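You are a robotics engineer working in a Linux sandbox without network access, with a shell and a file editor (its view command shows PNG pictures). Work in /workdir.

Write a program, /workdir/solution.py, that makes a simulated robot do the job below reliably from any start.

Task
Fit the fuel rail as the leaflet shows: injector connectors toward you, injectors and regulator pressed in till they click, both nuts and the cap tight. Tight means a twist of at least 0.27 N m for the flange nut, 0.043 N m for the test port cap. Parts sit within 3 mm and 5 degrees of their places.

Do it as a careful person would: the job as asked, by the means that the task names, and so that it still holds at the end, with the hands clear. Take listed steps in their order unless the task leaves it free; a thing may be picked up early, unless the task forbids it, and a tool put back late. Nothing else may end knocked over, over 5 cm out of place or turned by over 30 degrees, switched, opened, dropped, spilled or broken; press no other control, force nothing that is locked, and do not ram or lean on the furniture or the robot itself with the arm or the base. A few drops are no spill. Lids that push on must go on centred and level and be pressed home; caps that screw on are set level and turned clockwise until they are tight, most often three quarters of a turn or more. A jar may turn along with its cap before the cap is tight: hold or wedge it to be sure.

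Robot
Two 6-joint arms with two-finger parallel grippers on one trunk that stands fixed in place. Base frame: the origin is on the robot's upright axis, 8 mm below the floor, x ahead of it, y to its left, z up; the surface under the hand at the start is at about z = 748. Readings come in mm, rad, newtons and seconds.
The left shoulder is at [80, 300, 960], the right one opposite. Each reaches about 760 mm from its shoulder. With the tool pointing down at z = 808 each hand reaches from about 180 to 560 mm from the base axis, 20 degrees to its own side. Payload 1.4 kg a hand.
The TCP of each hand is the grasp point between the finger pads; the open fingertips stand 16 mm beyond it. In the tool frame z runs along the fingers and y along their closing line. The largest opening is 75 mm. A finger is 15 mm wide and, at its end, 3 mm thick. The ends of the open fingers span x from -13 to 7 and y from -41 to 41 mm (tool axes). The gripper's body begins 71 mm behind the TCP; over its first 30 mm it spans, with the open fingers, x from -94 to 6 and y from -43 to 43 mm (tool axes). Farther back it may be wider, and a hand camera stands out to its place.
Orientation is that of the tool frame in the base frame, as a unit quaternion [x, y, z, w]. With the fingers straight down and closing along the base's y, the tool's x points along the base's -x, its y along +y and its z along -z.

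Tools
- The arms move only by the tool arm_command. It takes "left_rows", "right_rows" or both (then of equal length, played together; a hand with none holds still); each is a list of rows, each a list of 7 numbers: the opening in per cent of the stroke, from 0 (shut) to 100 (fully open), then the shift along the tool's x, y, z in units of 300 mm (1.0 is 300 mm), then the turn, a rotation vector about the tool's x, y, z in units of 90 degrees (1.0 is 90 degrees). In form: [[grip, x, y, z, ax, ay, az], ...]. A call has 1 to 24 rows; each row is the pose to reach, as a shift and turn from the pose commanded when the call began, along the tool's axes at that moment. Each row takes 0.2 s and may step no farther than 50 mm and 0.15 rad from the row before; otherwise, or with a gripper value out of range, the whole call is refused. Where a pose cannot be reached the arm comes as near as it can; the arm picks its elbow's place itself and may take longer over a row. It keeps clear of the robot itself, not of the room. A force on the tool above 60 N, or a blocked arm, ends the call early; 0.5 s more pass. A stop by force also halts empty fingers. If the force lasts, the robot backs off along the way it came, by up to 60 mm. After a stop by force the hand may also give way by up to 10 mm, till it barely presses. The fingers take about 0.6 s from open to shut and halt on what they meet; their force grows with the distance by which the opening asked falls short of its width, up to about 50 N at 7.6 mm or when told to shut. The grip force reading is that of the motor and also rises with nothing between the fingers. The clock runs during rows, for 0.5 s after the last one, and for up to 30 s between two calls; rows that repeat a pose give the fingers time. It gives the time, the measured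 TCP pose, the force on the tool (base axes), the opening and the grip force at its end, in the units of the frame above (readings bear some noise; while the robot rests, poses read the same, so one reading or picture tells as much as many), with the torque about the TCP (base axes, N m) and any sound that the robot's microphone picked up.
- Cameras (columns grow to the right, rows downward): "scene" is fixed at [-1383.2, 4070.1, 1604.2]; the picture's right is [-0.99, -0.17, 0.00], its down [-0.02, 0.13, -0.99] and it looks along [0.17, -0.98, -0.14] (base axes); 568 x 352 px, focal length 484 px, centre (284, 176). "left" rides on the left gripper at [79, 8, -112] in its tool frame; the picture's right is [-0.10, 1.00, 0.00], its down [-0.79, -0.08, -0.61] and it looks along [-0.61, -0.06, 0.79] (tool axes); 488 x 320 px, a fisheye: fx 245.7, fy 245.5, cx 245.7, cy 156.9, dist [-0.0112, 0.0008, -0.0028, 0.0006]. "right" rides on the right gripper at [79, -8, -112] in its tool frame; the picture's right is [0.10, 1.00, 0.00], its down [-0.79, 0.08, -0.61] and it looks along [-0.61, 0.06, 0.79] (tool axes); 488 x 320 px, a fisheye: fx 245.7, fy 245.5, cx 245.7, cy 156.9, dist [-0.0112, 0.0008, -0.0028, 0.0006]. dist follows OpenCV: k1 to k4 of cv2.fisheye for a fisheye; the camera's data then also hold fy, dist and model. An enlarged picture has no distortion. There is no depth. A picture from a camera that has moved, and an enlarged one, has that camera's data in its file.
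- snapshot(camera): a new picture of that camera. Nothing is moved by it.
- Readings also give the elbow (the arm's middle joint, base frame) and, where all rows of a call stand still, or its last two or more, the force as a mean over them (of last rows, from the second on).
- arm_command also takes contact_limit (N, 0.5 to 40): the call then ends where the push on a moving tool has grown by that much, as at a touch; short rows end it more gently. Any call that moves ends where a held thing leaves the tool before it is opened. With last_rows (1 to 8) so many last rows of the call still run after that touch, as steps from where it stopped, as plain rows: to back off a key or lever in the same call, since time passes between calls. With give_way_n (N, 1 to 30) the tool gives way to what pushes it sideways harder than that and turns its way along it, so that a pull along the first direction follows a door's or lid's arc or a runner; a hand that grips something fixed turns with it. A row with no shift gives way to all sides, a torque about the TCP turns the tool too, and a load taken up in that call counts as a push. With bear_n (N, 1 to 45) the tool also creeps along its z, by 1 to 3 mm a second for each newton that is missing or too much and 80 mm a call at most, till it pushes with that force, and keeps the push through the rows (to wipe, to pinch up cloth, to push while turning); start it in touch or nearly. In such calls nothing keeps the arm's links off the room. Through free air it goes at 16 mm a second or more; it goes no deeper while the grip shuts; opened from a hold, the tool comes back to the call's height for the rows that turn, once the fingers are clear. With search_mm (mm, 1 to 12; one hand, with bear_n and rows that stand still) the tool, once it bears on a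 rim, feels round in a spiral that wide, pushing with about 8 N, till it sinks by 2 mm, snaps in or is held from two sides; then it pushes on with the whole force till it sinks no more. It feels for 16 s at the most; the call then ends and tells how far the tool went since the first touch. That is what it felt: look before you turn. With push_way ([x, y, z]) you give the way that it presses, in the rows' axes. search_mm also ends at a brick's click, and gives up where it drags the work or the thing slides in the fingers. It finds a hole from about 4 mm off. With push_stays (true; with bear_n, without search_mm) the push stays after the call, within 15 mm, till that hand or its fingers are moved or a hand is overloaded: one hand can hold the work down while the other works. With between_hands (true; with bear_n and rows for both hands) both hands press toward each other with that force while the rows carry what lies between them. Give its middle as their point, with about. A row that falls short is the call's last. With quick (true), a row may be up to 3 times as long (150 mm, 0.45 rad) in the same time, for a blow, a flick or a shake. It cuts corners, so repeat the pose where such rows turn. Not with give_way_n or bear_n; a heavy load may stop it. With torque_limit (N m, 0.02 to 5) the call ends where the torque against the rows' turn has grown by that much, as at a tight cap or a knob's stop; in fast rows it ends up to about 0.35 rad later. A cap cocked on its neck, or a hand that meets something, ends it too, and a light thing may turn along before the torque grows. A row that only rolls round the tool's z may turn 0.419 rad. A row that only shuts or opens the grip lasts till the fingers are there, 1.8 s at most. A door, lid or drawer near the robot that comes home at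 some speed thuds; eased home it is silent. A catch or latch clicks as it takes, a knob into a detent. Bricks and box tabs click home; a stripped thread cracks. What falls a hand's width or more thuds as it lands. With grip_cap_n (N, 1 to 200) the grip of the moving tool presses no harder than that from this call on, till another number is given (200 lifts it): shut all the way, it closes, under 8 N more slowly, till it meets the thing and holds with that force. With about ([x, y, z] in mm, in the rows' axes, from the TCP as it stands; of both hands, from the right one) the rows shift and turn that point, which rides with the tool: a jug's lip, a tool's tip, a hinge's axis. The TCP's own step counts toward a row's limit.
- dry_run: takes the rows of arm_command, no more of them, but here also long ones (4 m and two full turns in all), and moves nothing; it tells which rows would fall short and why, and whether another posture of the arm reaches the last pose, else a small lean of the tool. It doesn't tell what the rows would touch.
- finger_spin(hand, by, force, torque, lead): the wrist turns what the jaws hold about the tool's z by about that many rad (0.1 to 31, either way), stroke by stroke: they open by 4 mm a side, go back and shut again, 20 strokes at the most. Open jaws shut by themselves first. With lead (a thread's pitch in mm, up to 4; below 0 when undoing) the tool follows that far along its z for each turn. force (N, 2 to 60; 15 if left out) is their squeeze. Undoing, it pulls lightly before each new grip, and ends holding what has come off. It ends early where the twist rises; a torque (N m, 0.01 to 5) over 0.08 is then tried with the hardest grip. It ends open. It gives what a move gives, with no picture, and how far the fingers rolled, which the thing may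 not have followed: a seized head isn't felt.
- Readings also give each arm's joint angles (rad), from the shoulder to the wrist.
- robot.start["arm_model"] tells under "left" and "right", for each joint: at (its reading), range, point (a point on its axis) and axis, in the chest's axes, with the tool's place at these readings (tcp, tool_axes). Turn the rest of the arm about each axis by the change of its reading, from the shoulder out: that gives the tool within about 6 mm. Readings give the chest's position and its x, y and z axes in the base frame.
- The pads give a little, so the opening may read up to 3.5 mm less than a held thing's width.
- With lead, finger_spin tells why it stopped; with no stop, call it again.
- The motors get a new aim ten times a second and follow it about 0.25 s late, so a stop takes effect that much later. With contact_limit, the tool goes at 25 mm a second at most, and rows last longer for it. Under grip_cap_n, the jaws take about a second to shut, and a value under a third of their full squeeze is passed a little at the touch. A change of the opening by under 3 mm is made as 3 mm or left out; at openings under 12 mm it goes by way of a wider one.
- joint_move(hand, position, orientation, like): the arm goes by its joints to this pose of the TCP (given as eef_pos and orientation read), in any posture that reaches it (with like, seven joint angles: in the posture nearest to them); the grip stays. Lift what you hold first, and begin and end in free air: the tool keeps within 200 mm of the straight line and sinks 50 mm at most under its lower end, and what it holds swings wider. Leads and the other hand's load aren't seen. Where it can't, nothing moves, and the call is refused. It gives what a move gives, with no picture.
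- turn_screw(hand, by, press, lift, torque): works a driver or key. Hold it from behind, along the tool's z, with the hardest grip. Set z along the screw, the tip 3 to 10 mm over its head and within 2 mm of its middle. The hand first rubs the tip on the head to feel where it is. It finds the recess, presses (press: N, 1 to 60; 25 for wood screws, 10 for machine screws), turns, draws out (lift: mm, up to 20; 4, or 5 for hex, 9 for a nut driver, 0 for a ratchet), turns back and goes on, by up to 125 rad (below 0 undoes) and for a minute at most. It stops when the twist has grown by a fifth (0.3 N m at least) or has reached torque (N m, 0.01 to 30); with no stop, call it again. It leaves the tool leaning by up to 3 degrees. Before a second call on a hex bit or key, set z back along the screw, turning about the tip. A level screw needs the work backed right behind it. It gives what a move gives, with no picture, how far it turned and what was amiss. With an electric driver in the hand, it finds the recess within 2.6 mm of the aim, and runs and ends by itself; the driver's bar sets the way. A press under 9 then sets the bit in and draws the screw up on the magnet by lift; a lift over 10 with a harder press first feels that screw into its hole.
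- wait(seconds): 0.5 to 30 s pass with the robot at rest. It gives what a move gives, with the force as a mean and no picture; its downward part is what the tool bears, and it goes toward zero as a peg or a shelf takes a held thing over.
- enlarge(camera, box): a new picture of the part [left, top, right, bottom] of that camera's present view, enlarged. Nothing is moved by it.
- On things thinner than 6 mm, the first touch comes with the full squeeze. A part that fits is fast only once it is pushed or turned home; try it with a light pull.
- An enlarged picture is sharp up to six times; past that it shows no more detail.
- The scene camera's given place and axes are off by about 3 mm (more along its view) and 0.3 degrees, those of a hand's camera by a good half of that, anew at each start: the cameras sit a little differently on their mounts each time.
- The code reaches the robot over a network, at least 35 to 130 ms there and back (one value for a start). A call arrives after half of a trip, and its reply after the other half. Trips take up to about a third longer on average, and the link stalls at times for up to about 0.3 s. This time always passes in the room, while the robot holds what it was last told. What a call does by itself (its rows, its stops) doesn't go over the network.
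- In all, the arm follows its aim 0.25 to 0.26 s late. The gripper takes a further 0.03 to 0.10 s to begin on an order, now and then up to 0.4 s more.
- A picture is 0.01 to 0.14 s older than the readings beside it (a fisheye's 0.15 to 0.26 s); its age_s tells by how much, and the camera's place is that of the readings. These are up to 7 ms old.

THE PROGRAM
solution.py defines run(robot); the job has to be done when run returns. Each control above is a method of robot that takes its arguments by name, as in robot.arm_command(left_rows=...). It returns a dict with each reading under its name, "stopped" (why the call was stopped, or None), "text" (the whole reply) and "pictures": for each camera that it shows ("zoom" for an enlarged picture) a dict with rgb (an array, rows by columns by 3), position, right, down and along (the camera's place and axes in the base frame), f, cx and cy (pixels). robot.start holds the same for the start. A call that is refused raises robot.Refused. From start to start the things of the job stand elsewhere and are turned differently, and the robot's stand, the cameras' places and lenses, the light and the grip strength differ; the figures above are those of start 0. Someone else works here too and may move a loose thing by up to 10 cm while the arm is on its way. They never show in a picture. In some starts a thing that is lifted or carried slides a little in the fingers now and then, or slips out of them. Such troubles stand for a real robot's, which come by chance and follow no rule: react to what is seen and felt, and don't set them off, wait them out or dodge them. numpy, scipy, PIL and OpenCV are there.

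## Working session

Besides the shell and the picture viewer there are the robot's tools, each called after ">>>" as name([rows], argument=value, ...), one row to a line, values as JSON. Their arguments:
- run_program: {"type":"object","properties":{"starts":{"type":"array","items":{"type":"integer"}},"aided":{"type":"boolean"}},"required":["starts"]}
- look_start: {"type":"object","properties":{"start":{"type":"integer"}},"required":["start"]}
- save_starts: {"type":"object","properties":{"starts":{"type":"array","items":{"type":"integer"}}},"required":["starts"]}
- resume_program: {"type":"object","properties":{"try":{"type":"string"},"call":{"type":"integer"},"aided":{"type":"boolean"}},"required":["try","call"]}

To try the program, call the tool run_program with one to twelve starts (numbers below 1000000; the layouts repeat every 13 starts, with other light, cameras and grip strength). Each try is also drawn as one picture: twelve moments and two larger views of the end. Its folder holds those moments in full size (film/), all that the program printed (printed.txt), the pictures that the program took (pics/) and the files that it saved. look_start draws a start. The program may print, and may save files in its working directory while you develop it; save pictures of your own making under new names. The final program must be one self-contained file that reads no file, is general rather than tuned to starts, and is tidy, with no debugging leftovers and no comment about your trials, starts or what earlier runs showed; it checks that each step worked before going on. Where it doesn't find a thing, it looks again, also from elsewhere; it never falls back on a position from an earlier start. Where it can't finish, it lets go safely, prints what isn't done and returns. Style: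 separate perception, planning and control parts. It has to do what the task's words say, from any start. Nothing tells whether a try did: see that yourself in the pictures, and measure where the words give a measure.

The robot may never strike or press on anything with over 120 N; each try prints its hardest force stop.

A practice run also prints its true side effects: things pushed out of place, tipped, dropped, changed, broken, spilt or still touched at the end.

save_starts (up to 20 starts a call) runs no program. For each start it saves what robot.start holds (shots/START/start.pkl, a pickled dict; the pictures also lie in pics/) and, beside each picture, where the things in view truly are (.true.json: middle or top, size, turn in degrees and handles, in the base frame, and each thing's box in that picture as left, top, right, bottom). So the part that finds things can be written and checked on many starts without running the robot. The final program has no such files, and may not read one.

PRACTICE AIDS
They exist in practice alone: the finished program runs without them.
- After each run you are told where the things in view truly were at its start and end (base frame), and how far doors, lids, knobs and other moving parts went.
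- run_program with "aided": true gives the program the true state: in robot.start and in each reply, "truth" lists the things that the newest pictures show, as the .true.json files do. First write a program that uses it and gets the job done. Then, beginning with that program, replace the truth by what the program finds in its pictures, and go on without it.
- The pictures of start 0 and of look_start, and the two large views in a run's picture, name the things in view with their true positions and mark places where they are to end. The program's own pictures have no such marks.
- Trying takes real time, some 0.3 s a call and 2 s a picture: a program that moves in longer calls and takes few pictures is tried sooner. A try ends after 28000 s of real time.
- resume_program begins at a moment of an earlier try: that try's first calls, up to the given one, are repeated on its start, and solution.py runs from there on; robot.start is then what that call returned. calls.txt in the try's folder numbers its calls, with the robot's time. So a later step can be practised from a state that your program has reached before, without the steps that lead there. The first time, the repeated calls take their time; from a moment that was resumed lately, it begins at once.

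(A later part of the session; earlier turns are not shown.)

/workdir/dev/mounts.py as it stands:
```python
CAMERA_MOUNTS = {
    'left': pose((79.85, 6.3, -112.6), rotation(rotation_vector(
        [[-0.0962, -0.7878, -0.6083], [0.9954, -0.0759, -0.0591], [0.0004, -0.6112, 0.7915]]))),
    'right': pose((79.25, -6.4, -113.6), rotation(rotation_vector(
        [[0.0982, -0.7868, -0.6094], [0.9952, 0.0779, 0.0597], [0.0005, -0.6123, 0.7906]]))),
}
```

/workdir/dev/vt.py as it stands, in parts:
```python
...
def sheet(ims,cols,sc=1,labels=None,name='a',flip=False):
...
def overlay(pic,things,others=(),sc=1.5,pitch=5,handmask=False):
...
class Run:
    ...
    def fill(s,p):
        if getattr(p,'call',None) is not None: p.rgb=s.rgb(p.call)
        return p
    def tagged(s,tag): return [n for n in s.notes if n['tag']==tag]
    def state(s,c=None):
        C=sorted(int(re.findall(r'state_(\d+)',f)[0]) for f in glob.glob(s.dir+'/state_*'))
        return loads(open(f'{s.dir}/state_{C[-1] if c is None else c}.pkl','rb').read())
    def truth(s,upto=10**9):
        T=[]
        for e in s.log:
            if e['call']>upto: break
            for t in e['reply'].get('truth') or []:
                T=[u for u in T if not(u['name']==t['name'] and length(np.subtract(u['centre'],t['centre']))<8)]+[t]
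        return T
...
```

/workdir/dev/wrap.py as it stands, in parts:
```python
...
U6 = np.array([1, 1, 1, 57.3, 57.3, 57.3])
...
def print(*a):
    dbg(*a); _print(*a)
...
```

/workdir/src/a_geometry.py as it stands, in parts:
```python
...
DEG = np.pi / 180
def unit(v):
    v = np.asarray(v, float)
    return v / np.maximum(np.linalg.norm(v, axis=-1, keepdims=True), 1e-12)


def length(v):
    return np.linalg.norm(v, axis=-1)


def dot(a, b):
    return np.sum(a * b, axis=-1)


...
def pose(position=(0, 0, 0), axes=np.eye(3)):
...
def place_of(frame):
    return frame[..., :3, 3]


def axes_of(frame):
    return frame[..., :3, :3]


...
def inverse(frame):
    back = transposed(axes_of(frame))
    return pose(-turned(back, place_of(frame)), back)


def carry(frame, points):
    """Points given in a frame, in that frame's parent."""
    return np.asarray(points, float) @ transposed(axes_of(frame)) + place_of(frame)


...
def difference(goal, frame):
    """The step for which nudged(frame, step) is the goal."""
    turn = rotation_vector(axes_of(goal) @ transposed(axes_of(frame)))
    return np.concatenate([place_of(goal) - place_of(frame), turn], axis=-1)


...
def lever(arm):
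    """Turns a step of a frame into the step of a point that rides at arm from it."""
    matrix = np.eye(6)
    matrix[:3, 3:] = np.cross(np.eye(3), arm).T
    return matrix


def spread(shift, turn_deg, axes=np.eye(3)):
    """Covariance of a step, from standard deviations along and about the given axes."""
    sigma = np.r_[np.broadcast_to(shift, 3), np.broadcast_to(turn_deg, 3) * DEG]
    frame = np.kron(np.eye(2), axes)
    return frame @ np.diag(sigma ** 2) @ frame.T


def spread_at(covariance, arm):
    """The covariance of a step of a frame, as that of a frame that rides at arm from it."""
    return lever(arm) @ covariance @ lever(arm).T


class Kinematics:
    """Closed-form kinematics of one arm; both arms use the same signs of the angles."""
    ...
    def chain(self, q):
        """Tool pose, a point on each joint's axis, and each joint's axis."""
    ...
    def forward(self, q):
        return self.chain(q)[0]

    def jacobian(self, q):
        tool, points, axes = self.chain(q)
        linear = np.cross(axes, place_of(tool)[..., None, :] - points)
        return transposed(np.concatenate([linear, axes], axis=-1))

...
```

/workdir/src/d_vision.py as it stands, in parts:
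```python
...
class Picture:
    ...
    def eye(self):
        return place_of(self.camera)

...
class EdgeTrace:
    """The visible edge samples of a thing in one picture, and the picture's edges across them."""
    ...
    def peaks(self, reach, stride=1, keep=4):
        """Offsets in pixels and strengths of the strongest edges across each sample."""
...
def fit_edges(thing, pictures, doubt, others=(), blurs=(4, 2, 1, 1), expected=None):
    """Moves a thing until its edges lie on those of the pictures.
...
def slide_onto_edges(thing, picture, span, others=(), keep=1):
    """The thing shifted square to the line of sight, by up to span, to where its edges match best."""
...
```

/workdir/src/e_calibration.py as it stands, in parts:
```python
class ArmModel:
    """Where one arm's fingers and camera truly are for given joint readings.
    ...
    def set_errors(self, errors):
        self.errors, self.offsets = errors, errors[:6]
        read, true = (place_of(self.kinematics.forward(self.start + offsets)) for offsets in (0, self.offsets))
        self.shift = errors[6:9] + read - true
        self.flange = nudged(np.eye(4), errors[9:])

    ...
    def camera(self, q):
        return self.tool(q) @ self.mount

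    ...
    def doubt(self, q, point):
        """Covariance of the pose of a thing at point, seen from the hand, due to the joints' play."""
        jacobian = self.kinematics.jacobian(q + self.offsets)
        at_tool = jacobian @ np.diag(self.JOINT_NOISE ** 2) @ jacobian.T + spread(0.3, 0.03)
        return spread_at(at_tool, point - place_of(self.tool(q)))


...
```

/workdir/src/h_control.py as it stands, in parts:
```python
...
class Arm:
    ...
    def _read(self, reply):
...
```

>>> run_program(starts=[13,14,15,17,18,19,20,21,23], aided=true)

```text
start 13: the program ran to its end; ended at 689 s after 249 calls; force stops 0; side effects: none; picture: runs/022_start13/film.png
truly, at the start (base frame, mm): injector seal middle [384.0, 270.0, 783.0], turned -88.0 degrees; injector seal middle [448.0, 273.0, 783.0], turned -88.0 degrees; injector seal middle [512.0, 275.0, 783.0], turned -88.0 degrees; injector seal middle [576.0, 277.0, 783.0], turned -88.0 degrees; fuel rail middle [411.0, -49.0, 773.0], turned -85.0 degrees; rail spacer middle [414.0, -302.0, 783.0], turned -87.0 degrees; rail spacer middle [478.0, -300.0, 783.0], turned -87.0 degrees; green injector middle [504.0, 383.0, 759.0], turned 44.0 degrees; green injector middle [663.0, 379.0, 759.0], turned 114.0 degrees; green injector middle [684.0, 212.0, 759.0], turned -62.0 degrees; flange nut middle [417.0, -371.0, 774.0], turned -87.0 degrees; flange nut middle [481.0, -368.0, 774.0], turned -87.0 degrees; pressure regulator middle [384.0, -466.0, 768.0], turned 94.0 degrees; test port cap middle [550.0, -365.0, 778.0], turned -87.0 degrees; injector block middle [482.0, 236.0, 763.0], turned -88.0 degrees; rail parts block middle [511.0, -332.0, 763.0], turned -87.0 degrees
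truly, at the end (base frame, mm): injector seal middle [384.0, 270.0, 783.0], turned -88.0 degrees; fuel rail middle [411.0, -49.0, 773.0], turned -85.0 degrees; rail spacer middle [414.0, -302.0, 783.0], turned -87.0 degrees; rail spacer middle [478.0, -300.0, 783.0], turned -87.0 degrees; green injector middle [665.0, 47.0, 763.0], turned -9.0 degrees; green injector middle [663.0, 379.0, 759.0], turned 114.0 degrees; green injector middle [684.0, 212.0, 759.0], turned -62.0 degrees; flange nut middle [417.0, -371.0, 774.0], turned -87.0 degrees; flange nut middle [481.0, -368.0, 774.0], turned -87.0 degrees; pressure regulator middle [384.0, -466.0, 768.0], turned 94.0 degrees; test port cap middle [550.0, -365.0, 778.0], turned -87.0 degrees; nut driver middle [555.0, -497.0, 826.0], turned -66.0 degrees; rail parts block middle [511.0, -332.0, 763.0], turned -87.0 degrees; injector block middle [482.0, 236.0, 763.0], turned -88.0 degrees; nut driver stand middle [555.0, -497.0, 767.0], turned -66.0 degrees

start 14: the program ran to its end; ended at 895 s after 344 calls; force stops 0; side effects: none; picture: runs/022_start14/film.png
truly, at the start (base frame, mm): injector seal middle [285.0, 106.0, 771.0], turned -85.0 degrees; injector seal middle [347.0, 111.0, 771.0], turned -85.0 degrees; injector seal middle [408.0, 117.0, 771.0], turned -85.0 degrees; injector seal middle [469.0, 122.0, 771.0], turned -85.0 degrees; fuel rail middle [313.0, -208.0, 762.0], turned -79.0 degrees; rail spacer middle [261.0, -496.0, 772.0], turned -88.0 degrees; rail spacer middle [322.0, -494.0, 772.0], turned -88.0 degrees; green injector middle [448.0, -65.0, 757.0], turned 136.0 degrees; green injector middle [248.0, 157.0, 749.0], turned -60.0 degrees; green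 injector middle [554.0, -199.0, 754.0], turned 13.0 degrees; green injector middle [525.0, 130.0, 749.0], turned 170.0 degrees; flange nut middle [263.0, -562.0, 763.0], turned -88.0 degrees; flange nut middle [325.0, -560.0, 763.0], turned -88.0 degrees; pressure regulator middle [566.0, -437.0, 757.0], turned -45.0 degrees; test port cap middle [391.0, -557.0, 767.0], turned -88.0 degrees; rail parts block middle [354.0, -526.0, 753.0], turned -88.0 degrees
truly, at the end (base frame, mm): injector seal middle [285.0, 106.0, 771.0], turned -85.0 degrees; injector seal middle [347.0, 111.0, 771.0], turned -85.0 degrees; injector seal middle [408.0, 117.0, 771.0], turned -85.0 degrees; injector seal middle [469.0, 122.0, 771.0], turned -85.0 degrees; fuel rail middle [313.0, -208.0, 762.0], turned -79.0 degrees; rail spacer middle [261.0, -496.0, 772.0], turned -88.0 degrees; rail spacer middle [322.0, -494.0, 772.0], turned -88.0 degrees; green injector middle [448.0, -65.0, 757.0], turned 136.0 degrees; green injector middle [248.0, 157.0, 749.0], turned -60.0 degrees; green injector middle [554.0, -199.0, 754.0], turned 13.0 degrees; green injector middle [525.0, 130.0, 749.0], turned 170.0 degrees; flange nut middle [263.0, -562.0, 763.0], turned -88.0 degrees; flange nut middle [325.0, -560.0, 763.0], turned -88.0 degrees; pressure regulator middle [566.0, -437.0, 757.0], turned -45.0 degrees; test port cap middle [391.0, -557.0, 767.0], turned -88.0 degrees; rail parts block middle [354.0, -526.0, 753.0], turned -88.0 degrees

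start 15: the program ran to its end; ended at 334 s after 134 calls; force stops 0; side effects: none; picture: runs/022_start15/film.png
truly, at the start (base frame, mm): injector seal middle [534.0, 359.0, 763.0], turned -77.0 degrees; injector seal middle [589.0, 372.0, 763.0], turned -77.0 degrees; injector seal middle [643.0, 384.0, 763.0], turned -77.0 degrees; fuel rail middle [373.0, 100.0, 755.0], turned -91.0 degrees; rail spacer middle [360.0, -251.0, 764.0], turned -93.0 degrees; rail spacer middle [416.0, -254.0, 764.0], turned -93.0 degrees; green injector middle [463.0, 378.0, 743.0], turned 166.0 degrees; green injector middle [578.0, 92.0, 776.0], turned 178.0 degrees; flange nut middle [357.0, -311.0, 756.0], turned -93.0 degrees; flange nut middle [413.0, -314.0, 756.0], turned -93.0 degrees; pressure regulator middle [495.0, -159.0, 758.0], turned 164.0 degrees; test port cap middle [473.0, -317.0, 760.0], turned -93.0 degrees; rail parts block middle [442.0, -286.0, 747.0], turned -93.0 degrees; nut driver middle [417.0, -436.0, 802.0], turned -93.0 degrees
truly, at the end (base frame, mm): injector seal middle [534.0, 359.0, 763.0], turned -77.0 degrees; injector seal middle [589.0, 372.0, 763.0], turned -77.0 degrees; injector seal middle [643.0, 384.0, 763.0], turned -77.0 degrees; injector seal middle [698.0, 396.0, 763.0], turned -77.0 degrees; fuel rail middle [373.0, 100.0, 755.0], turned -91.0 degrees; rail spacer middle [360.0, -251.0, 764.0], turned -93.0 degrees; rail spacer middle [416.0, -254.0, 764.0], turned -93.0 degrees; green injector middle [463.0, 378.0, 743.0], turned 166.0 degrees; green injector middle [578.0, 92.0, 776.0], turned 178.0 degrees; green injector middle [576.0, 194.0, 746.0], turned 62.0 degrees; green injector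 middle [633.0, -38.0, 748.0], turned 14.0 degrees; flange nut middle [357.0, -311.0, 756.0], turned -93.0 degrees; flange nut middle [413.0, -314.0, 756.0], turned -93.0 degrees; pressure regulator middle [495.0, -159.0, 758.0], turned 164.0 degrees; test port cap middle [473.0, -317.0, 760.0], turned -93.0 degrees; nut driver middle [417.0, -436.0, 802.0], turned -93.0 degrees

start 17: the program ran to its end; ended at 279 s after 117 calls; force stops 0; side effects: none; picture: runs/022_start17/film.png
truly, at the start (base frame, mm): injector seal middle [388.0, 308.0, 780.0], turned -90.0 degrees; injector seal middle [452.0, 308.0, 780.0], turned -90.0 degrees; injector seal middle [516.0, 309.0, 780.0], turned -90.0 degrees; injector seal middle [581.0, 309.0, 780.0], turned -90.0 degrees; fuel rail middle [409.0, -25.0, 770.0], turned -91.0 degrees; rail spacer middle [393.0, -276.0, 780.0], turned -90.0 degrees; rail spacer middle [457.0, -275.0, 780.0], turned -90.0 degrees; green injector middle [319.0, 207.0, 756.0], turned 159.0 degrees; green injector middle [487.0, 405.0, 756.0], turned -40.0 degrees; flange nut middle [394.0, -344.0, 771.0], turned -90.0 degrees; flange nut middle [458.0, -343.0, 771.0], turned -90.0 degrees; pressure regulator middle [580.0, -206.0, 774.0], turned -41.0 degrees; test port cap middle [527.0, -343.0, 775.0], turned -90.0 degrees; rail parts block middle [489.0, -309.0, 760.0], turned -90.0 degrees; nut driver middle [462.0, -475.0, 823.0], turned -104.0 degrees; nut driver stand middle [462.0, -475.0, 764.0], turned -104.0 degrees
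truly, at the end (base frame, mm): injector seal middle [452.0, 308.0, 780.0], turned -90.0 degrees; injector seal middle [516.0, 309.0, 780.0], turned -90.0 degrees; fuel rail middle [409.0, -25.0, 770.0], turned -91.0 degrees; rail spacer middle [393.0, -276.0, 780.0], turned -90.0 degrees; rail spacer middle [457.0, -275.0, 780.0], turned -90.0 degrees; green injector middle [319.0, 207.0, 756.0], turned 159.0 degrees; green injector middle [487.0, 405.0, 756.0], turned -40.0 degrees; green injector middle [702.0, -18.0, 756.0], turned 177.0 degrees; flange nut middle [394.0, -344.0, 771.0], turned -90.0 degrees; flange nut middle [458.0, -343.0, 771.0], turned -90.0 degrees; pressure regulator middle [580.0, -206.0, 774.0], turned -41.0 degrees; test port cap middle [527.0, -343.0, 775.0], turned -90.0 degrees; injector block middle [485.0, 271.0, 760.0], turned -90.0 degrees; nut driver middle [462.0, -475.0, 823.0], turned -104.0 degrees; nut driver stand middle [462.0, -475.0, 764.0], turned -104.0 degrees; rail parts block middle [489.0, -309.0, 760.0], turned -90.0 degrees
CRASH <run_path>.Setback: there is no view of that place

start 18: the program ran to its end; ended at 308 s after 126 calls; force stops 0; side effects: none; picture: runs/022_start18/film.png
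truly, at the start (base frame, mm): injector seal middle [417.0, 251.0, 761.0], turned -79.0 degrees; injector seal middle [472.0, 262.0, 761.0], turned -79.0 degrees; injector seal middle [527.0, 272.0, 761.0], turned -79.0 degrees; injector seal middle [582.0, 283.0, 761.0], turned -79.0 degrees; fuel rail middle [459.0, -45.0, 753.0], turned 91.0 degrees; rail spacer middle [502.0, -301.0, 762.0], turned -92.0 degrees; rail spacer middle [558.0, -304.0, 762.0], turned -92.0 degrees; green injector middle [375.0, -54.0, 741.0], turned -61.0 degrees; green injector middle [694.0, 285.0, 741.0], turned 5.0 degrees; green injector middle [444.0, 346.0, 741.0], turned -47.0 degrees; flange nut middle [499.0, -361.0, 754.0], turned -92.0 degrees; flange nut middle [555.0, -363.0, 754.0], turned -92.0 degrees; pressure regulator middle [617.0, -254.0, 748.0], turned -93.0 degrees; test port cap middle [616.0, -366.0, 758.0], turned -92.0 degrees; nut driver middle [513.0, -484.0, 800.0], turned -79.0 degrees; nut driver stand middle [513.0, -484.0, 747.0], turned -79.0 degrees
truly, at the end (base frame, mm): fuel rail middle [459.0, -45.0, 753.0], turned 91.0 degrees; rail spacer middle [502.0, -301.0, 762.0], turned -92.0 degrees; rail spacer middle [558.0, -304.0, 762.0], turned -92.0 degrees; green injector middle [375.0, -54.0, 741.0], turned -61.0 degrees; green injector middle [694.0, 285.0, 741.0], turned 5.0 degrees; green injector middle [695.0, 26.0, 741.0], turned 153.0 degrees; flange nut middle [499.0, -361.0, 754.0], turned -92.0 degrees; flange nut middle [555.0, -363.0, 754.0], turned -92.0 degrees; pressure regulator middle [617.0, -254.0, 748.0], turned -93.0 degrees; test port cap middle [616.0, -366.0, 758.0], turned -92.0 degrees; injector block middle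 [505.0, 235.0, 744.0], turned -79.0 degrees; nut driver middle [513.0, -484.0, 800.0], turned -79.0 degrees; nut driver stand middle [513.0, -484.0, 747.0], turned -79.0 degrees; leaflet middle [898.0, 50.0, 871.0], turned -92.0 degrees; rail parts block middle [584.0, -335.0, 745.0], turned -92.0 degrees
CRASH <run_path>.Setback: there is no view of that place

start 19: the program ran to its end; ended at 350 s after 141 calls; force stops 0; side effects: none; picture: runs/022_start19/film.png
truly, at the start (base frame, mm): injector seal middle [431.0, 266.0, 778.0], turned -93.0 degrees; injector seal middle [488.0, 263.0, 778.0], turned -93.0 degrees; injector seal middle [545.0, 259.0, 778.0], turned -93.0 degrees; injector seal middle [602.0, 256.0, 778.0], turned -93.0 degrees; fuel rail middle [352.0, -77.0, 769.0], turned -94.0 degrees; rail spacer middle [446.0, -305.0, 778.0], turned -100.0 degrees; rail spacer middle [502.0, -315.0, 778.0], turned -100.0 degrees; green injector middle [454.0, 40.0, 758.0], turned -147.0 degrees; green injector middle [506.0, 122.0, 764.0], turned 81.0 degrees; green injector middle [524.0, 345.0, 757.0], turned 69.0 degrees; flange nut middle [435.0, -365.0, 770.0], turned -100.0 degrees; flange nut middle [491.0, -375.0, 770.0], turned -100.0 degrees; pressure regulator middle [659.0, -184.0, 766.0], turned -15.0 degrees; test port cap middle [552.0, -385.0, 774.0], turned -100.0 degrees; rail parts block middle [524.0, -350.0, 761.0], turned -100.0 degrees; injector block middle [514.0, 228.0, 760.0], turned -93.0 degrees
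truly, at the end (base frame, mm): injector seal middle [431.0, 266.0, 778.0], turned -93.0 degrees; injector seal middle [488.0, 263.0, 778.0], turned -93.0 degrees; injector seal middle [545.0, 259.0, 778.0], turned -93.0 degrees; injector seal middle [602.0, 256.0, 778.0], turned -93.0 degrees; fuel rail middle [352.0, -77.0, 769.0], turned -94.0 degrees; rail spacer middle [446.0, -305.0, 778.0], turned -100.0 degrees; rail spacer middle [502.0, -315.0, 778.0], turned -100.0 degrees; green injector middle [668.0, 183.0, 757.0], turned 89.0 degrees; green injector middle [454.0, 40.0, 758.0], turned -147.0 degrees; green injector middle [506.0, 122.0, 764.0], turned 81.0 degrees; green injector middle [524.0, 345.0, 757.0], turned 69.0 degrees; flange nut middle [435.0, -365.0, 770.0], turned -100.0 degrees; flange nut middle [491.0, -375.0, 770.0], turned -100.0 degrees; pressure regulator middle [659.0, -184.0, 766.0], turned -15.0 degrees; test port cap middle [552.0, -385.0, 774.0], turned -100.0 degrees; nut driver middle [466.0, -514.0, 817.0], turned -130.0 degrees

start 20: the program ran to its end; ended at 346 s after 136 calls; force stops 0; side effects: none; picture: runs/022_start20/film.png
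truly, at the start (base frame, mm): injector seal middle [378.0, 291.0, 772.0], turned -85.0 degrees; injector seal middle [437.0, 296.0, 772.0], turned -85.0 degrees; injector seal middle [496.0, 302.0, 772.0], turned -85.0 degrees; injector seal middle [555.0, 307.0, 772.0], turned -85.0 degrees; fuel rail middle [414.0, -12.0, 763.0], turned -80.0 degrees; rail spacer middle [407.0, -294.0, 772.0], turned -82.0 degrees; rail spacer middle [466.0, -285.0, 772.0], turned -82.0 degrees; green injector middle [519.0, 186.0, 750.0], turned 93.0 degrees; green injector middle [492.0, 362.0, 750.0], turned -150.0 degrees; green injector middle [383.0, 385.0, 750.0], turned 116.0 degrees; flange nut middle [416.0, -356.0, 764.0], turned -82.0 degrees; flange nut middle [475.0, -348.0, 764.0], turned -82.0 degrees; pressure regulator middle [691.0, -131.0, 759.0], turned -36.0 degrees; test port cap middle [538.0, -339.0, 768.0], turned -82.0 degrees; injector block middle [469.0, 265.0, 754.0], turned -85.0 degrees; rail parts block middle [500.0, -312.0, 754.0], turned -82.0 degrees
truly, at the end (base frame, mm): injector seal middle [378.0, 291.0, 772.0], turned -85.0 degrees; injector seal middle [555.0, 307.0, 772.0], turned -85.0 degrees; fuel rail middle [414.0, -12.0, 763.0], turned -80.0 degrees; rail spacer middle [407.0, -294.0, 772.0], turned -82.0 degrees; rail spacer middle [466.0, -285.0, 772.0], turned -82.0 degrees; green injector middle [658.0, 174.0, 750.0], turned -101.0 degrees; green injector middle [492.0, 362.0, 750.0], turned -150.0 degrees; green injector middle [383.0, 385.0, 750.0], turned 116.0 degrees; flange nut middle [416.0, -356.0, 764.0], turned -82.0 degrees; flange nut middle [475.0, -348.0, 764.0], turned -82.0 degrees; pressure regulator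 middle [691.0, -131.0, 759.0], turned -36.0 degrees; test port cap middle [538.0, -339.0, 768.0], turned -82.0 degrees; nut driver middle [548.0, -473.0, 812.0], turned -88.0 degrees; rail parts block middle [500.0, -312.0, 754.0], turned -82.0 degrees; injector block middle [469.0, 265.0, 754.0], turned -85.0 degrees; nut driver stand middle [548.0, -473.0, 757.0], turned -88.0 degrees

start 21: the program ran to its end; ended at 339 s after 134 calls; force stops 0; side effects: none; picture: runs/022_start21/film.png
truly, at the start (base frame, mm): injector seal middle [392.0, 172.0, 771.0], turned -92.0 degrees; injector seal middle [449.0, 171.0, 771.0], turned -92.0 degrees; injector seal middle [506.0, 169.0, 771.0], turned -92.0 degrees; injector seal middle [563.0, 168.0, 771.0], turned -92.0 degrees; fuel rail middle [374.0, -123.0, 762.0], turned -100.0 degrees; rail spacer middle [349.0, -365.0, 771.0], turned -93.0 degrees; rail spacer middle [406.0, -368.0, 771.0], turned -93.0 degrees; green injector middle [604.0, 50.0, 750.0], turned 112.0 degrees; green injector middle [429.0, 260.0, 750.0], turned 162.0 degrees; green injector middle [640.0, -159.0, 752.0], turned -16.0 degrees; green injector middle [637.0, 231.0, 750.0], turned 111.0 degrees; flange nut middle [346.0, -426.0, 763.0], turned -93.0 degrees; flange nut middle [403.0, -428.0, 763.0], turned -93.0 degrees; pressure regulator middle [467.0, -374.0, 774.0], turned -93.0 degrees; test port cap middle [465.0, -431.0, 767.0], turned -93.0 degrees; rail parts block middle [433.0, -399.0, 754.0], turned -93.0 degrees
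truly, at the end (base frame, mm): injector seal middle [392.0, 172.0, 771.0], turned -92.0 degrees; injector seal middle [449.0, 171.0, 771.0], turned -92.0 degrees; injector seal middle [506.0, 169.0, 771.0], turned -92.0 degrees; injector seal middle [563.0, 168.0, 771.0], turned -92.0 degrees; fuel rail middle [374.0, -123.0, 762.0], turned -100.0 degrees; rail spacer middle [349.0, -365.0, 771.0], turned -93.0 degrees; rail spacer middle [406.0, -368.0, 771.0], turned -93.0 degrees; green injector middle [604.0, 50.0, 750.0], turned 112.0 degrees; green injector middle [429.0, 260.0, 750.0], turned 162.0 degrees; green injector middle [640.0, -159.0, 752.0], turned -16.0 degrees; green injector middle [637.0, 231.0, 750.0], turned 111.0 degrees; flange nut middle [346.0, -426.0, 763.0], turned -93.0 degrees; flange nut middle [403.0, -428.0, 763.0], turned -93.0 degrees; pressure regulator middle [467.0, -374.0, 774.0], turned -93.0 degrees; test port cap middle [465.0, -431.0, 767.0], turned -93.0 degrees; rail parts block middle [433.0, -399.0, 754.0], turned -93.0 degrees

start 23: the program ran to its end; ended at 367 s after 143 calls; force stops 0; side effects: none; picture: runs/022_start23/film.png
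truly, at the start (base frame, mm): injector seal middle [372.0, 353.0, 765.0], turned -92.0 degrees; injector seal middle [436.0, 351.0, 765.0], turned -92.0 degrees; injector seal middle [500.0, 350.0, 765.0], turned -92.0 degrees; injector seal middle [564.0, 348.0, 765.0], turned -92.0 degrees; fuel rail middle [378.0, -21.0, 756.0], turned -89.0 degrees; rail spacer middle [372.0, -288.0, 766.0], turned -85.0 degrees; rail spacer middle [436.0, -282.0, 766.0], turned -85.0 degrees; green injector middle [431.0, 71.0, 748.0], turned -176.0 degrees; green injector middle [648.0, 144.0, 745.0], turned 17.0 degrees; green injector middle [288.0, 255.0, 742.0], turned 150.0 degrees; green injector middle [449.0, 195.0, 743.0], turned -39.0 degrees; flange nut middle [379.0, -356.0, 757.0], turned -85.0 degrees; flange nut middle [442.0, -350.0, 757.0], turned -85.0 degrees; pressure regulator middle [444.0, -74.0, 759.0], turned 90.0 degrees; test port cap middle [512.0, -344.0, 761.0], turned -85.0 degrees; injector block middle [467.0, 313.0, 745.0], turned -92.0 degrees
truly, at the end (base frame, mm): injector seal middle [372.0, 353.0, 765.0], turned -92.0 degrees; injector seal middle [436.0, 351.0, 765.0], turned -92.0 degrees; injector seal middle [500.0, 350.0, 765.0], turned -92.0 degrees; injector seal middle [564.0, 348.0, 765.0], turned -92.0 degrees; fuel rail middle [378.0, -21.0, 756.0], turned -89.0 degrees; rail spacer middle [372.0, -288.0, 766.0], turned -85.0 degrees; rail spacer middle [436.0, -282.0, 766.0], turned -85.0 degrees; green injector middle [431.0, 71.0, 748.0], turned -176.0 degrees; green injector middle [648.0, 144.0, 745.0], turned 17.0 degrees; green injector middle [288.0, 255.0, 742.0], turned 150.0 degrees; green injector middle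 [449.0, 195.0, 743.0], turned -39.0 degrees; flange nut middle [379.0, -356.0, 757.0], turned -85.0 degrees; flange nut middle [442.0, -350.0, 757.0], turned -85.0 degrees; pressure regulator middle [444.0, -74.0, 759.0], turned 90.0 degrees; test port cap middle [512.0, -344.0, 761.0], turned -85.0 degrees; nut driver middle [526.0, -487.0, 809.0], turned -92.0 degrees
```

```bash
cd /workdir && for i in 13 14 15 17 18 19 20 21 23; do echo "== $i"; grep -h "inspect\|missing\|TEXT\|wall" runs/022_start$i/dbg.txt | python3 -c "
import sys,re
o=[]
for l in sys.stdin:
    m=re.match(r'\[(\d+)\] inspect (\w)\w+ \[\s*(\S+)\s+(\S+)\s+(\S+)\s*\] (\S+) (\S+) (\d+)',l)
    o.append('%s(%.0f,%.0f)%.2f'%(m[2],float(m[3]),float(m[4]),float(m[6])) if m else l.strip()[:90])
print(' '.join(o))"; done
```

```text
== 13
i(667,56)0.76 i(506,372)0.82 i(674,378)0.73 i(679,205)0.75 r(383,-466)0.64 [131] missing ['driver'] 27 [187] missing ['driver'] 47 [248] missing ['driver'] 68 [249] wall 502 cpu 68 calls wall 381
== 14
i(452,-63)0.85 i(234,154)0.86 i(549,-213)0.73 i(528,133)0.61 r(485,-346)0.30 r(493,-164)0.32 r(493,-164)0.27 r(312,-168)0.24 r(426,-173)0.22 r(333,-270)0.22 r(409,-122)0.32 r(409,-122)0.26 r(413,-202)0.30 r(413,-202)0.29 [162] missing ['regulator'] 27 r(485,-346)0.31 r(485,-346)0.28 r(493,-168)0.30 r(312,-168)0.24 r(426,-173)0.25 r(333,-270)0.22 r(413,-202)0.28 r(418,-375)0.28 [249] missing ['regulator'] 42 r(485,-346)0.33 r(485,-346)0.30 r(493,-168)0.30 r(493,-168)0.24 r(333,-274)0.22 r(312,-168)0.17 r(485,-261)0.29 r(418,-375)0.28 r(430,-219)0.28 [343] missing ['regulator'] 60 [344] wall 636 cpu 93 calls wall 486
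== 15
i(630,-29)0.53 i(630,-29)0.47 i(570,202)0.66 i(463,386)0.71 i(578,100)0.46 i(578,100)0.48 r(569,-72)0.29 r(492,-157)0.60 [133] missing [] 26 [134] wall 301 cpu 51 calls wall 200
== 17
i(320,215)0.66 i(480,399)0.91 thing = self.inspect(kind, spot) File "solution.py", line 1803, in inspect [117] wall 282 cpu 44 calls wall 179
== 18
i(368,-52)0.71 i(437,344)0.89 i(685,283)1.00 thing = self.inspect(kind, spot) File "solution.py", line 1803, in inspect [126] wall 275 cpu 44 calls wall 189
== 19
i(445,43)0.86 i(499,129)0.65 i(526,342)0.87 i(519,334)0.52 i(519,334)0.48 r(655,-178)0.51 r(655,-178)0.46 [140] missing [] 28 [141] wall 311 cpu 50 calls wall 210
== 20
i(527,174)0.88 i(392,376)0.72 i(652,168)0.71 i(490,363)0.89 r(690,-139)0.59 [135] missing [] 29 [136] wall 304 cpu 48 calls wall 203
== 21
i(428,266)0.50 i(428,266)0.51 i(610,50)0.72 i(643,-155)0.76 i(638,234)0.66 r(466,-377)0.74 [133] missing [] 26 [134] wall 298 cpu 47 calls wall 206
== 23
i(431,66)0.77 i(452,193)0.72 i(296,263)0.55 i(442,188)0.52 i(442,188)0.50 r(443,-68)0.56 [142] missing [] 29 [143] wall 294 cpu 49 calls wall 212
```

```bash
cd /workdir && cat > dev/t.py <<'E'
exec(open('/workdir/dev/vt.py').read())
ims=[];L=[]
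for n in (15,19,21,23,14):
    R=Run(f'022_start{n}/')
    for k,m in enumerate(R.tagged('inspect')):
        if m['merit']<.42 or m['merit']>.7: continue
        for p in m['pictures'][:2]: ims.append(overlay(R.fill(p),[m['thing']],m['others'],sc=1,pitch=7)); L.append('%d.%d %.2f'%(n,k,m['merit']))
sheet(ims,8,.36,L)
E
python3 dev/t.py
```

```text
(no output)
```

View /workdir/pics/a.png

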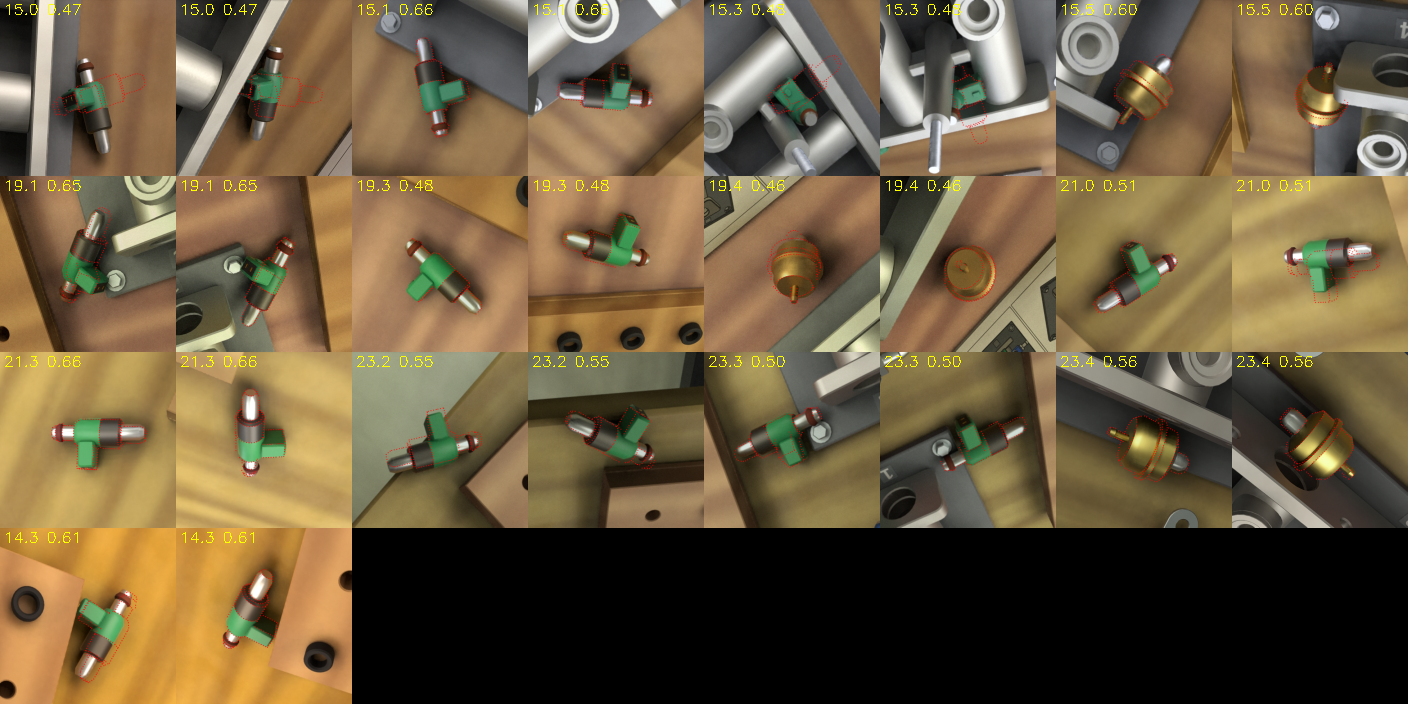

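```bash
cd /workdir && cat > dev/t.py <<'E'
exec(open('/workdir/dev/vt.py').read())
for n in (21,23,14,19,20):
    R=Run(f'022_start{n}/'); TT=R.truth(); S=R.state()
    for k,m in enumerate(R.tagged('inspect')):
        if m['merit']<.42 or (n,k) in((19,3),(23,3)): continue
        t=m['thing']; u=min([u for u in TT if m['kind'] in u['name']],key=lambda u:length(t.middle-u['centre'])); o=[]
        for p in m['pictures']:
            R.fill(p)
            f=max((fit_edges(s,[p],spread_at(spread(6,5),t.place-t.middle),m['others'],(8,5,3,2,1,1)) for s in [t]+slide_onto_edges(t,p,10,keep=2)),key=lambda f:f.match)
            side=R.by[p.call]['kw']['camera']; e=R.by[p.call]['reply']; a=S.arms[side]; a._read(e)
            d=f.thing.middle-u['centre']; sg=unit(t.middle-p.eye)
            o.append('%s %.2f d%s r%.1f j6=%.0f'%(side[0],f.match,np.round(d-sg*dot(d,sg),1),dot(d,sg),a.q[5]/DEG))
        print(n,k,*o,sep=' | ')
E
python3 dev/t.py
```

```text
Traceback (most recent call last):
  File "/workdir/dev/t.py", line 10, in <module>
    side=R.by[p.call]['kw']['camera']; e=R.by[p.call]['reply']; a=S.arms[side]; a._read(e)
                                                                                ~~~~~~~^^^
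  File "/workdir/src/h_control.py", line 48, in _read
    angles = reply[side + '_joint angles']
             ~~~~~^^^^^^^^^^^^^^^^^^^^^^^^
KeyError: 'right_joint angles'
```

```bash
cd /workdir && sed -i "s/e=R.by\[p.call\]\['reply'\]; a=S.arms\[side\]; a._read(e)/a=S.arms[side]; a.q=a.model.solve(p.camera@inverse(a.model.mount))[0]/; s/j6=%.0f'%(side\[0\],f.match,np.round(d-sg\*dot(d,sg),1),dot(d,sg),a.q\[5\]\/DEG)/q%s'%(side[0],f.match,np.round(d-sg*dot(d,sg),1),dot(d,sg),np.round(a.q\/DEG).astype(int))/" dev/t.py && python3 dev/t.py | sed 's/  */ /g'
```

```text
21 | 0 | r 0.74 d[-2.8 0.2 -1.3] r-1.2 q[ 54 49 -42 57 3 98] | r 0.78 d[0.9 1.6 0.8] r-1.4 q[ 62 54 -52 61 -5 -90] | l 0.76 d[-5. -5. 2.1] r2.5 q[ 26 33 -7 80 -37 -89]
21 | 1 | l 0.74 d[-3.3 -3.5 -0.4] r3.8 q[ -10 41 -27 58 -20 -105] | l 0.75 d[-2.6 -1.8 0.6] r4.7 q[-17 46 -40 65 -14 63]
21 | 2 | r 0.76 d[-1.2 1.4 -0.3] r0.7 q[ 2 44 -36 64 16 94] | r 0.79 d[-0.8 1. 0.5] r1.0 q[ 5 49 -45 68 18 -77]
21 | 3 | l 0.74 d[-2.7 -3.7 -0.2] r4.9 q[ 12 38 -17 54 -26 -107] | l 0.80 d[-1.7 -1. -1.5] r3.7 q[-13 45 -40 68 13 -38]
21 | 4 | r 0.89 d[-1. -1.9 -0.1] r0.7 q[-32 11 7 64 20 107] | r 0.66 d[-1. -1.3 0.7] r3.4 q[ 3 4 19 53 -11 91]
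23 | 0 | r 0.67 d[-2.1 5.2 -0.2] r-1.9 q[ 33 47 -42 78 21 111] | r 0.73 d[-1.9 4.3 3.8] r6.5 q[ 29 49 -46 80 24 -30]
23 | 1 | r 0.73 d[-0.5 8. 2.3] r-2.6 q[ 63 53 -49 67 -16 -85] | r 0.67 d[1.2 6.1 0.7] r-3.6 q[ 53 51 -49 68 -5 103]
23 | 2 | r 0.74 d[-1.8 7.8 2.3] r-3.2 q[ 49 49 -39 65 27 105] | r 0.71 d[ 1.3 10.7 4.4] r-8.1 q[ 73 45 -37 63 -6 79]
23 | 4 | l 0.76 d[-0.7 2.4 -0.7] r-0.4 q[-50 28 -13 58 5 99] | l 0.74 d[0.1 6.3 1.3] r0.7 q[-45 45 -39 76 -3 -95]
14 | 0 | r 0.79 d[-1.5 0.4 0.1] r-2.3 q[ 13 24 -7 65 19 110] | r 0.72 d[ 1.4 -0.4 1.2] r-2.3 q[ 47 24 -6 61 -15 75]
14 | 1 | r 0.77 d[-1.3 2.8 0.1] r-8.1 q[ 56 29 -15 62 16 107] | r 0.67 d[-2.9 4.3 4.2] r-3.4 q[ 58 38 -31 71 21 -70]
14 | 2 | r 0.78 d[ 0.2 -3.9 0.1] r-2.7 q[ 29 37 -27 72 -20 -100] | r 0.72 d[ 3.9 -2.1 -0.4] r-3.2 q[ -3 31 -20 64 20 -63]
14 | 3 | r 0.77 d[8.6 1.6 2.3] r-2.8 q[ 30 47 -38 56 20 105] | r 0.79 d[12.3 3.9 3.8] r-4.2 q[ 38 52 -52 64 13 -63]
19 | 0 | r 0.78 d[-3.6 5.7 0.1] r-3.6 q[ 26 40 -30 70 28 102] | r 0.75 d[-2.7 5.1 4.3] r2.5 q[ 29 32 -23 65 21 -51]
19 | 1 | r 0.68 d[-0.4 9.8 2.5] r-4.4 q[ 55 40 -32 59 -12 -94] | r 0.68 d[3.7 3.6 3.3] r-4.2 q[ 52 41 -34 60 -14 78]
19 | 2 | l 0.79 d[-4.7 1.1 -0.1] r4.0 q[ 20 32 -19 72 -15 -95] | l 0.78 d[-3.8 -0. -2.1] r-0.3 q[ 18 25 -10 63 -19 59]
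19 | 4 | r 0.70 d[-5.3 3.9 -0.3] r3.7 q[ 19 33 -21 52 -8 -108] | r 0.81 d[-1. 1.7 -1.7] r-1.6 q[ 21 47 -46 69 -19 92] | r 0.75 d[-0.5 1.3 -0.4] r-1.0 q[ 20 43 -39 62 -14 5]
20 | 0 | l 0.82 d[-0.7 -8.2 -0. ] r-1.6 q[-28 44 -34 79 23 99] | l 0.81 d[ 1.1 -7.5 -1.6] r-3.1 q[-29 34 -21 70 22 -38]
20 | 1 | l 0.79 d[-2.3 -4.3 -0.2] r-0.3 q[-6 25 -8 81 15 51] | l 0.77 d[-0.2 -2.6 -2.2] r-2.6 q[ -6 16 3 77 22 -106]
20 | 2 | l 0.77 d[-0.4 -5.7 0.5] r2.6 q[-24 37 -18 51 16 103] | l 0.77 d[ 1.6 -6.9 -2. ] r-0.6 q[ -13 47 -43 70 5 -108]
20 | 3 | l 0.83 d[-2.5 -3.7 -0.2] r-0.0 q[-10 40 -23 80 28 69] | l 0.77 d[-1.7 -4.3 1.6] r4.6 q[ 25 24 -7 67 -22 58]
20 | 4 | r 0.75 d[-1.1 -9.3 -1.2] r3.2 q[ 26 53 -44 56 -24 -106] | r 0.76 d[ -2.4 -10.1 0.9] r6.1 q[ 12 42 -31 53 3 102]
```

```bash
cd /workdir && cat > dev/flex0.py <<'E'
exec(open('/workdir/dev/vt.py').read())
D=[]
for d in sorted(glob.glob('runs/02[0-9]_start*')):
    R=Run(d[5:]+'/'); 
    try: S=R.state()
    except Exception: continue
    N=[n for n in R.tagged('sight') if n['found']]
    rows=[]
    for n in N:
        side,q,seen,w=n['sighting'][0]; rows.append((side,q,seen,w,n['way'],n['lag']))
    D.append((d,rows,{k:(a.model.errors,a.model.start,a.model.mount) for k,a in S.arms.items()},S.world.manifold.frame,S.world.manifold.scale))
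pickle.dump(D,open('dev/sights.pkl','wb')); print(len(D))
E
python3 dev/flex0.py
cat > dev/flex1.py <<'E'
exec(open('/workdir/dev/vt.py').read())
D=pickle.load(open('dev/sights.pkl','rb'))
def torques(kin,q):
    tool,pts,ax=kin.chain(q); P=[pts[2],pts[3],pts[4],carry(tool,[-20,0,-100.])]
    return np.array([[dot(np.cross(p-pts[j],-Z),ax[j])/1000 for p in P] for j in range(6)])
rows=[]
for si,(d,sights,models,MF,ms) in enumerate(D):
    for side,q,seen,w,way,lag in sights:
        kin=Kinematics(side); m=ArmModel(kin,models[side][1],models[side][2]); m.set_errors(models[side][0])
        cam=m.camera(q); ref=carry(cam,[0,-60,250.])
        obs=MF@inverse(pose(place_of(seen)*ms,axes_of(seen)))      # camera as seen
        def at(T): return T@pose([0,-60,250.])
        r=difference(at(obs),at(cam))
        J=lever(ref-place_of(kin.forward(q+m.offsets))-m.shift)@kin.jacobian(q+m.offsets)
        E=np.zeros((6,15))
        for k in range(15):
            e=m.errors.copy(); m2=ArmModel(kin,m.start,m.mount); e[k]+=1e-3*m.PRIOR[k]; m2.set_errors(e); E[:,k]=difference(at(m2.camera(q)),at(cam))*1e3
        Mn=-lever(ref-place_of(MF)); sc=-np.r_[obs[:3,3]-place_of(MF),0,0,0]
        tool,pts,ax=kin.chain(q+m.offsets)
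        links=np.array([np.r_[unit(v),0,0,0] for v in (pts[2]-pts[1],pts[3]-pts[2],pts[4]-pts[3])]).T
        tiltb=lever(ref-kin.base)[:,3:5]
        A=np.kron(np.eye(2),axes_of(cam)); L=lever(ref-place_of(MF)); C=L@A@np.linalg.inv(w.T@w)@A.T@L.T-L@m.doubt(q,place_of(MF))@L.T
        rows.append(dict(si=si,side=side,r=r,J=J,E=E,Mn=Mn,sc=sc,T=torques(kin,q+m.offsets),way=way,lag=lag,links=links,tiltb=tiltb,C=C,err=m.errors/m.PRIOR,q=q,A=A))
def solve(glob_,extra=(),jn=.04,show=True):
    H=0;g=0;blocks=[]
    for si in range(len(D)):
        RR=[r for r in rows if r['si']==si]; A=[];B=[];y=[];raw=[]
        for r in RR:
            k=r['side']=='right'; loc=np.hstack([r['E']]+[r[e]*s for e,s in extra]); n=loc.shape[1]
            a=np.hstack([r['Mn'][:,:3]*20,r['Mn'][:,5:]*.1,r['Mn'][:,3:5]*MT,r['sc'][:,None]*.05,loc*(1-k),loc*k]); b=np.column_stack([np.zeros(6)]+glob_(r))
            W=np.linalg.cholesky(np.linalg.inv(r['C']+r['J']@r['J'].T*(jn*DEG)**2+spread(.15,.02))).T
            A.append(W@a);B.append(W@b);y.append(W@r['r']);raw.append((a,b,r['r']))
        N=A[0].shape[1]; p=np.zeros(N)
        for r in RR: p[7+n*(r['side']=='right'):][:15]=-r['err']
        A=np.vstack(A+[np.eye(N)]);B=np.vstack(B+[np.zeros((N,B[0].shape[1]))]);y=np.concatenate(y+[p])
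        Pn=np.linalg.pinv(A); Bp=B-A@(Pn@B); yp=y-A@(Pn@y); H=H+Bp.T@Bp; g=g+Bp.T@yp; blocks.append((A,B,y,Pn,raw))
    H=H+1e-6*np.eye(len(H)); th=np.linalg.solve(H,g); chi=0;res=[];X_=[]
    for A,B,y,Pn,raw in blocks:
        x=Pn@(y-B@th); chi+=np.sum((y-B@th-A@x)**2)+np.linalg.slogdet(A.T@A)[1]; res+=[r-a@x-b@th for a,b,r in raw]; X_.append(x)
    res=np.array(res); print('chi %.0f'%chi,'rms',np.sqrt((res**2).mean(0))*U6); 
    if show and len(th)>1: print('   ',np.round(th[1:],3),'\n  +-',np.round(np.sqrt(np.diag(np.linalg.inv(H)))[1:],3))
    return res,np.array(X_)
MT=1e-6
np.set_printoptions(precision=3)
grav=lambda r:[r['J'][:,j]*r['T'][j,p]*DEG for j,p in((1,0),(1,3),(2,3),(3,3),(4,3),(5,3))]
back=lambda r:[r['J'][:,j]*r['way'][j]*DEG for j in range(6)]
sgn=lambda r:[r['J'][:,j]*np.tanh(r['T'][j,3]/.01)*DEG for j in (3,4,5)]
if __name__=='__main__':
    solve(lambda r:[]); print('grav'); solve(grav); print('back'); solve(back); print('both'); solve(lambda r:grav(r)+back(r)); print('+sgn'); solve(lambda r:grav(r)+back(r)+sgn(r))
    G=lambda r:grav(r)+back(r)
    print('links'); solve(G,[('links',1.)],show=False); print('base tilt'); solve(G,[('tiltb',.3*DEG)],show=False); MT=.3*DEG; print('table tilt'); solve(G,show=False)
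E
python3 dev/flex1.py
```

```text
22
chi 9962 rms [0.917 0.883 1.299 0.199 0.347 0.197]
grav
chi 9303 rms [0.893 0.852 1.373 0.19  0.316 0.197]
    [-1.003  1.953 -1.052  2.35   3.76   8.45 ] 
  +- [0.336 0.353 0.509 0.412 0.213 0.633]
back
chi 8379 rms [0.836 0.716 1.276 0.184 0.335 0.157]
    [-0.146 -0.04  -0.015 -0.042 -0.077 -0.07 ] 
  +- [0.004 0.005 0.006 0.005 0.005 0.005]
both
chi 8035 rms [0.824 0.689 1.349 0.174 0.31  0.151]
    [-0.083  1.16  -0.803  1.697  2.121  7.381 -0.135 -0.054 -0.012 -0.033 -0.053 -0.049] 
  +- [0.342 0.357 0.516 0.416 0.246 0.692 0.004 0.005 0.006 0.006 0.006 0.005]
+sgn
chi 7914 rms [0.841 0.681 1.33  0.176 0.302 0.152]
    [ -0.032   1.026  -0.756   0.915  -0.179 -12.503  -0.131  -0.052  -0.01   -0.027  -0.054  -0.049   0.058   0.089   0.269] 
  +- [0.342 0.358 0.517 0.451 0.371 4.037 0.004 0.005 0.006 0.006 0.006 0.005 0.014 0.011 0.055]
links
chi 7998 rms [0.801 0.682 1.336 0.174 0.306 0.151]
base tilt
chi 7306 rms [0.762 0.685 1.073 0.158 0.233 0.143]
table tilt
chi 7494 rms [0.788 0.673 1.138 0.162 0.253 0.145]
```

```bash
cd /workdir && cat > dev/t.py <<'E'
__name__='x'
exec(open('/workdir/dev/flex1.py').read())
G=lambda r:grav(r)+back(r)
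res,X_=solve(G,[('tiltb',.5*DEG)])
print(np.percentile(np.abs(res)*U6,[50,80,95,99],axis=0))
print('vision sd',np.median([np.sqrt(np.abs(np.diag(r['C']))) for r in rows],0)*U6)
cam=np.array([r['A'].T@x for r,x in zip(rows,res)])*U6; print('cam axes mean',cam.mean(0),'sd',cam.std(0))
print('tilt L',X_[:,22:24].mean(0)*.5,X_[:,22:24].std(0)*.5,'R',X_[:,39:41].mean(0)*.5,X_[:,39:41].std(0)*.5, np.corrcoef(X_[:,23],X_[:,40])[0,1],np.corrcoef(X_[:,22],X_[:,39])[0,1])
k=np.arange(len(rows))%8
for i in range(8): print(i,np.sqrt((res[k==i]**2).mean(0))*U6,res[k==i].mean(0)*U6)
E
python3 dev/t.py
```

```text
chi 7318 rms [0.761 0.683 1.067 0.157 0.229 0.143]
    [ 0.331  0.832 -0.618  2.411  5.908  6.797 -0.125 -0.051 -0.018 -0.033 -0.035 -0.046] 
  +- [0.345 0.362 0.519 0.424 0.43  0.706 0.004 0.005 0.006 0.006 0.006 0.005]
[[0.414 0.375 0.506 0.083 0.143 0.066]
 [0.824 0.722 0.958 0.179 0.266 0.152]
 [1.434 1.292 1.912 0.33  0.43  0.316]
 [2.497 2.398 4.841 0.503 0.77  0.445]]
vision sd [0.358 0.352 0.422 0.108 0.139 0.066]
cam axes mean [ 0.069 -0.26   0.16  -0.079 -0.023 -0.004] sd [0.693 0.837 0.951 0.209 0.181 0.12 ]
tilt L [ 0.084 -0.324] [0.191 0.253] R [-0.096 -0.422] [0.14  0.324] -0.2436359893064668 0.42596028232164274
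0 [0.93  1.226 2.325 0.289 0.397 0.219] [-0.284  0.484 -1.584 -0.149 -0.328 -0.09 ]
1 [0.69  0.547 0.707 0.14  0.217 0.17 ] [ 0.421  0.149 -0.276 -0.021  0.074 -0.045]
2 [0.711 0.386 0.764 0.143 0.232 0.139] [ 0.231  0.123 -0.344 -0.035  0.008  0.   ]
3 [0.801 0.706 0.672 0.129 0.162 0.126] [-0.108  0.05   0.017 -0.032 -0.053  0.011]
4 [0.482 0.464 0.697 0.147 0.163 0.107] [ 0.104  0.12  -0.124 -0.01   0.004 -0.027]
5 [0.732 0.556 0.55  0.106 0.134 0.113] [ 0.274  0.136 -0.09  -0.007 -0.045 -0.02 ]
6 [0.587 0.485 0.621 0.087 0.227 0.129] [ 0.026 -0.003 -0.191  0.006 -0.033 -0.026]
7 [1.016 0.72  0.995 0.129 0.2   0.105] [ 0.154 -0.161 -0.006 -0.005 -0.059  0.032]
```

```bash
cd /workdir && cat > dev/t.py <<'E'
exec(open('/workdir/dev/vt.py').read())
out=[];res=[]
for n in (2,4,5,7,9,11):
    R=Run(f'021_start{n}/'); S=R.state(); M=S.world.manifold
    for m in R.tagged('sight'):
        if len(m['pictures'])<2: continue
        P=[R.fill(p) for p in m['pictures']]; side,q,seen,w=m['sighting'][0]
        T=M.at(P[0].camera@pose(place_of(seen)*M.scale,axes_of(seen)))
        F=[fit_edges(T,[p],spread(10,2),blurs=(1.5,1,1,.7)) for p in P]
        c=M.shape.middle*M.scale
        a,b=[inverse(P[0].camera)@f.thing.frame@pose(c) for f in F]; out.append(np.r_[difference(a,b)*U6,100*(length(place_of(a))/length(place_of(b))-1),F[0].match,F[1].match])
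        tr=EdgeTrace(P[0],F[1].thing,(),3); o,s=tr.peaks(2); ok=s[:,0]>.5
        res.append(np.column_stack([tr.pixels,tr.normals,o[:,0]])[ok])
out=np.array(out); print('fish-zoom mean',out.mean(0),'\nsd',out.std(0))
r=np.vstack(res); u=(r[:,:2]-[245,157])/245; rad=length(u); nr=dot(unit(u),r[:,2:4])
A=np.column_stack([r[:,2],r[:,3],nr*rad,nr*rad**3,r[:,2]*u[:,0]]); print(np.linalg.lstsq(A,r[:,4],rcond=None)[0],len(r),r[:,4].std())
E
python3 dev/t.py
```

```text
fish-zoom mean [-0.42 -0.35  0.14  0.06  0.1   0.03  0.06  0.66  0.68] 
sd [0.39 0.37 0.89 0.24 0.24 0.16 0.22 0.06 0.05]
[-0.13 -0.22 -0.6   0.61  0.11] 72948 1.002120681546641
```

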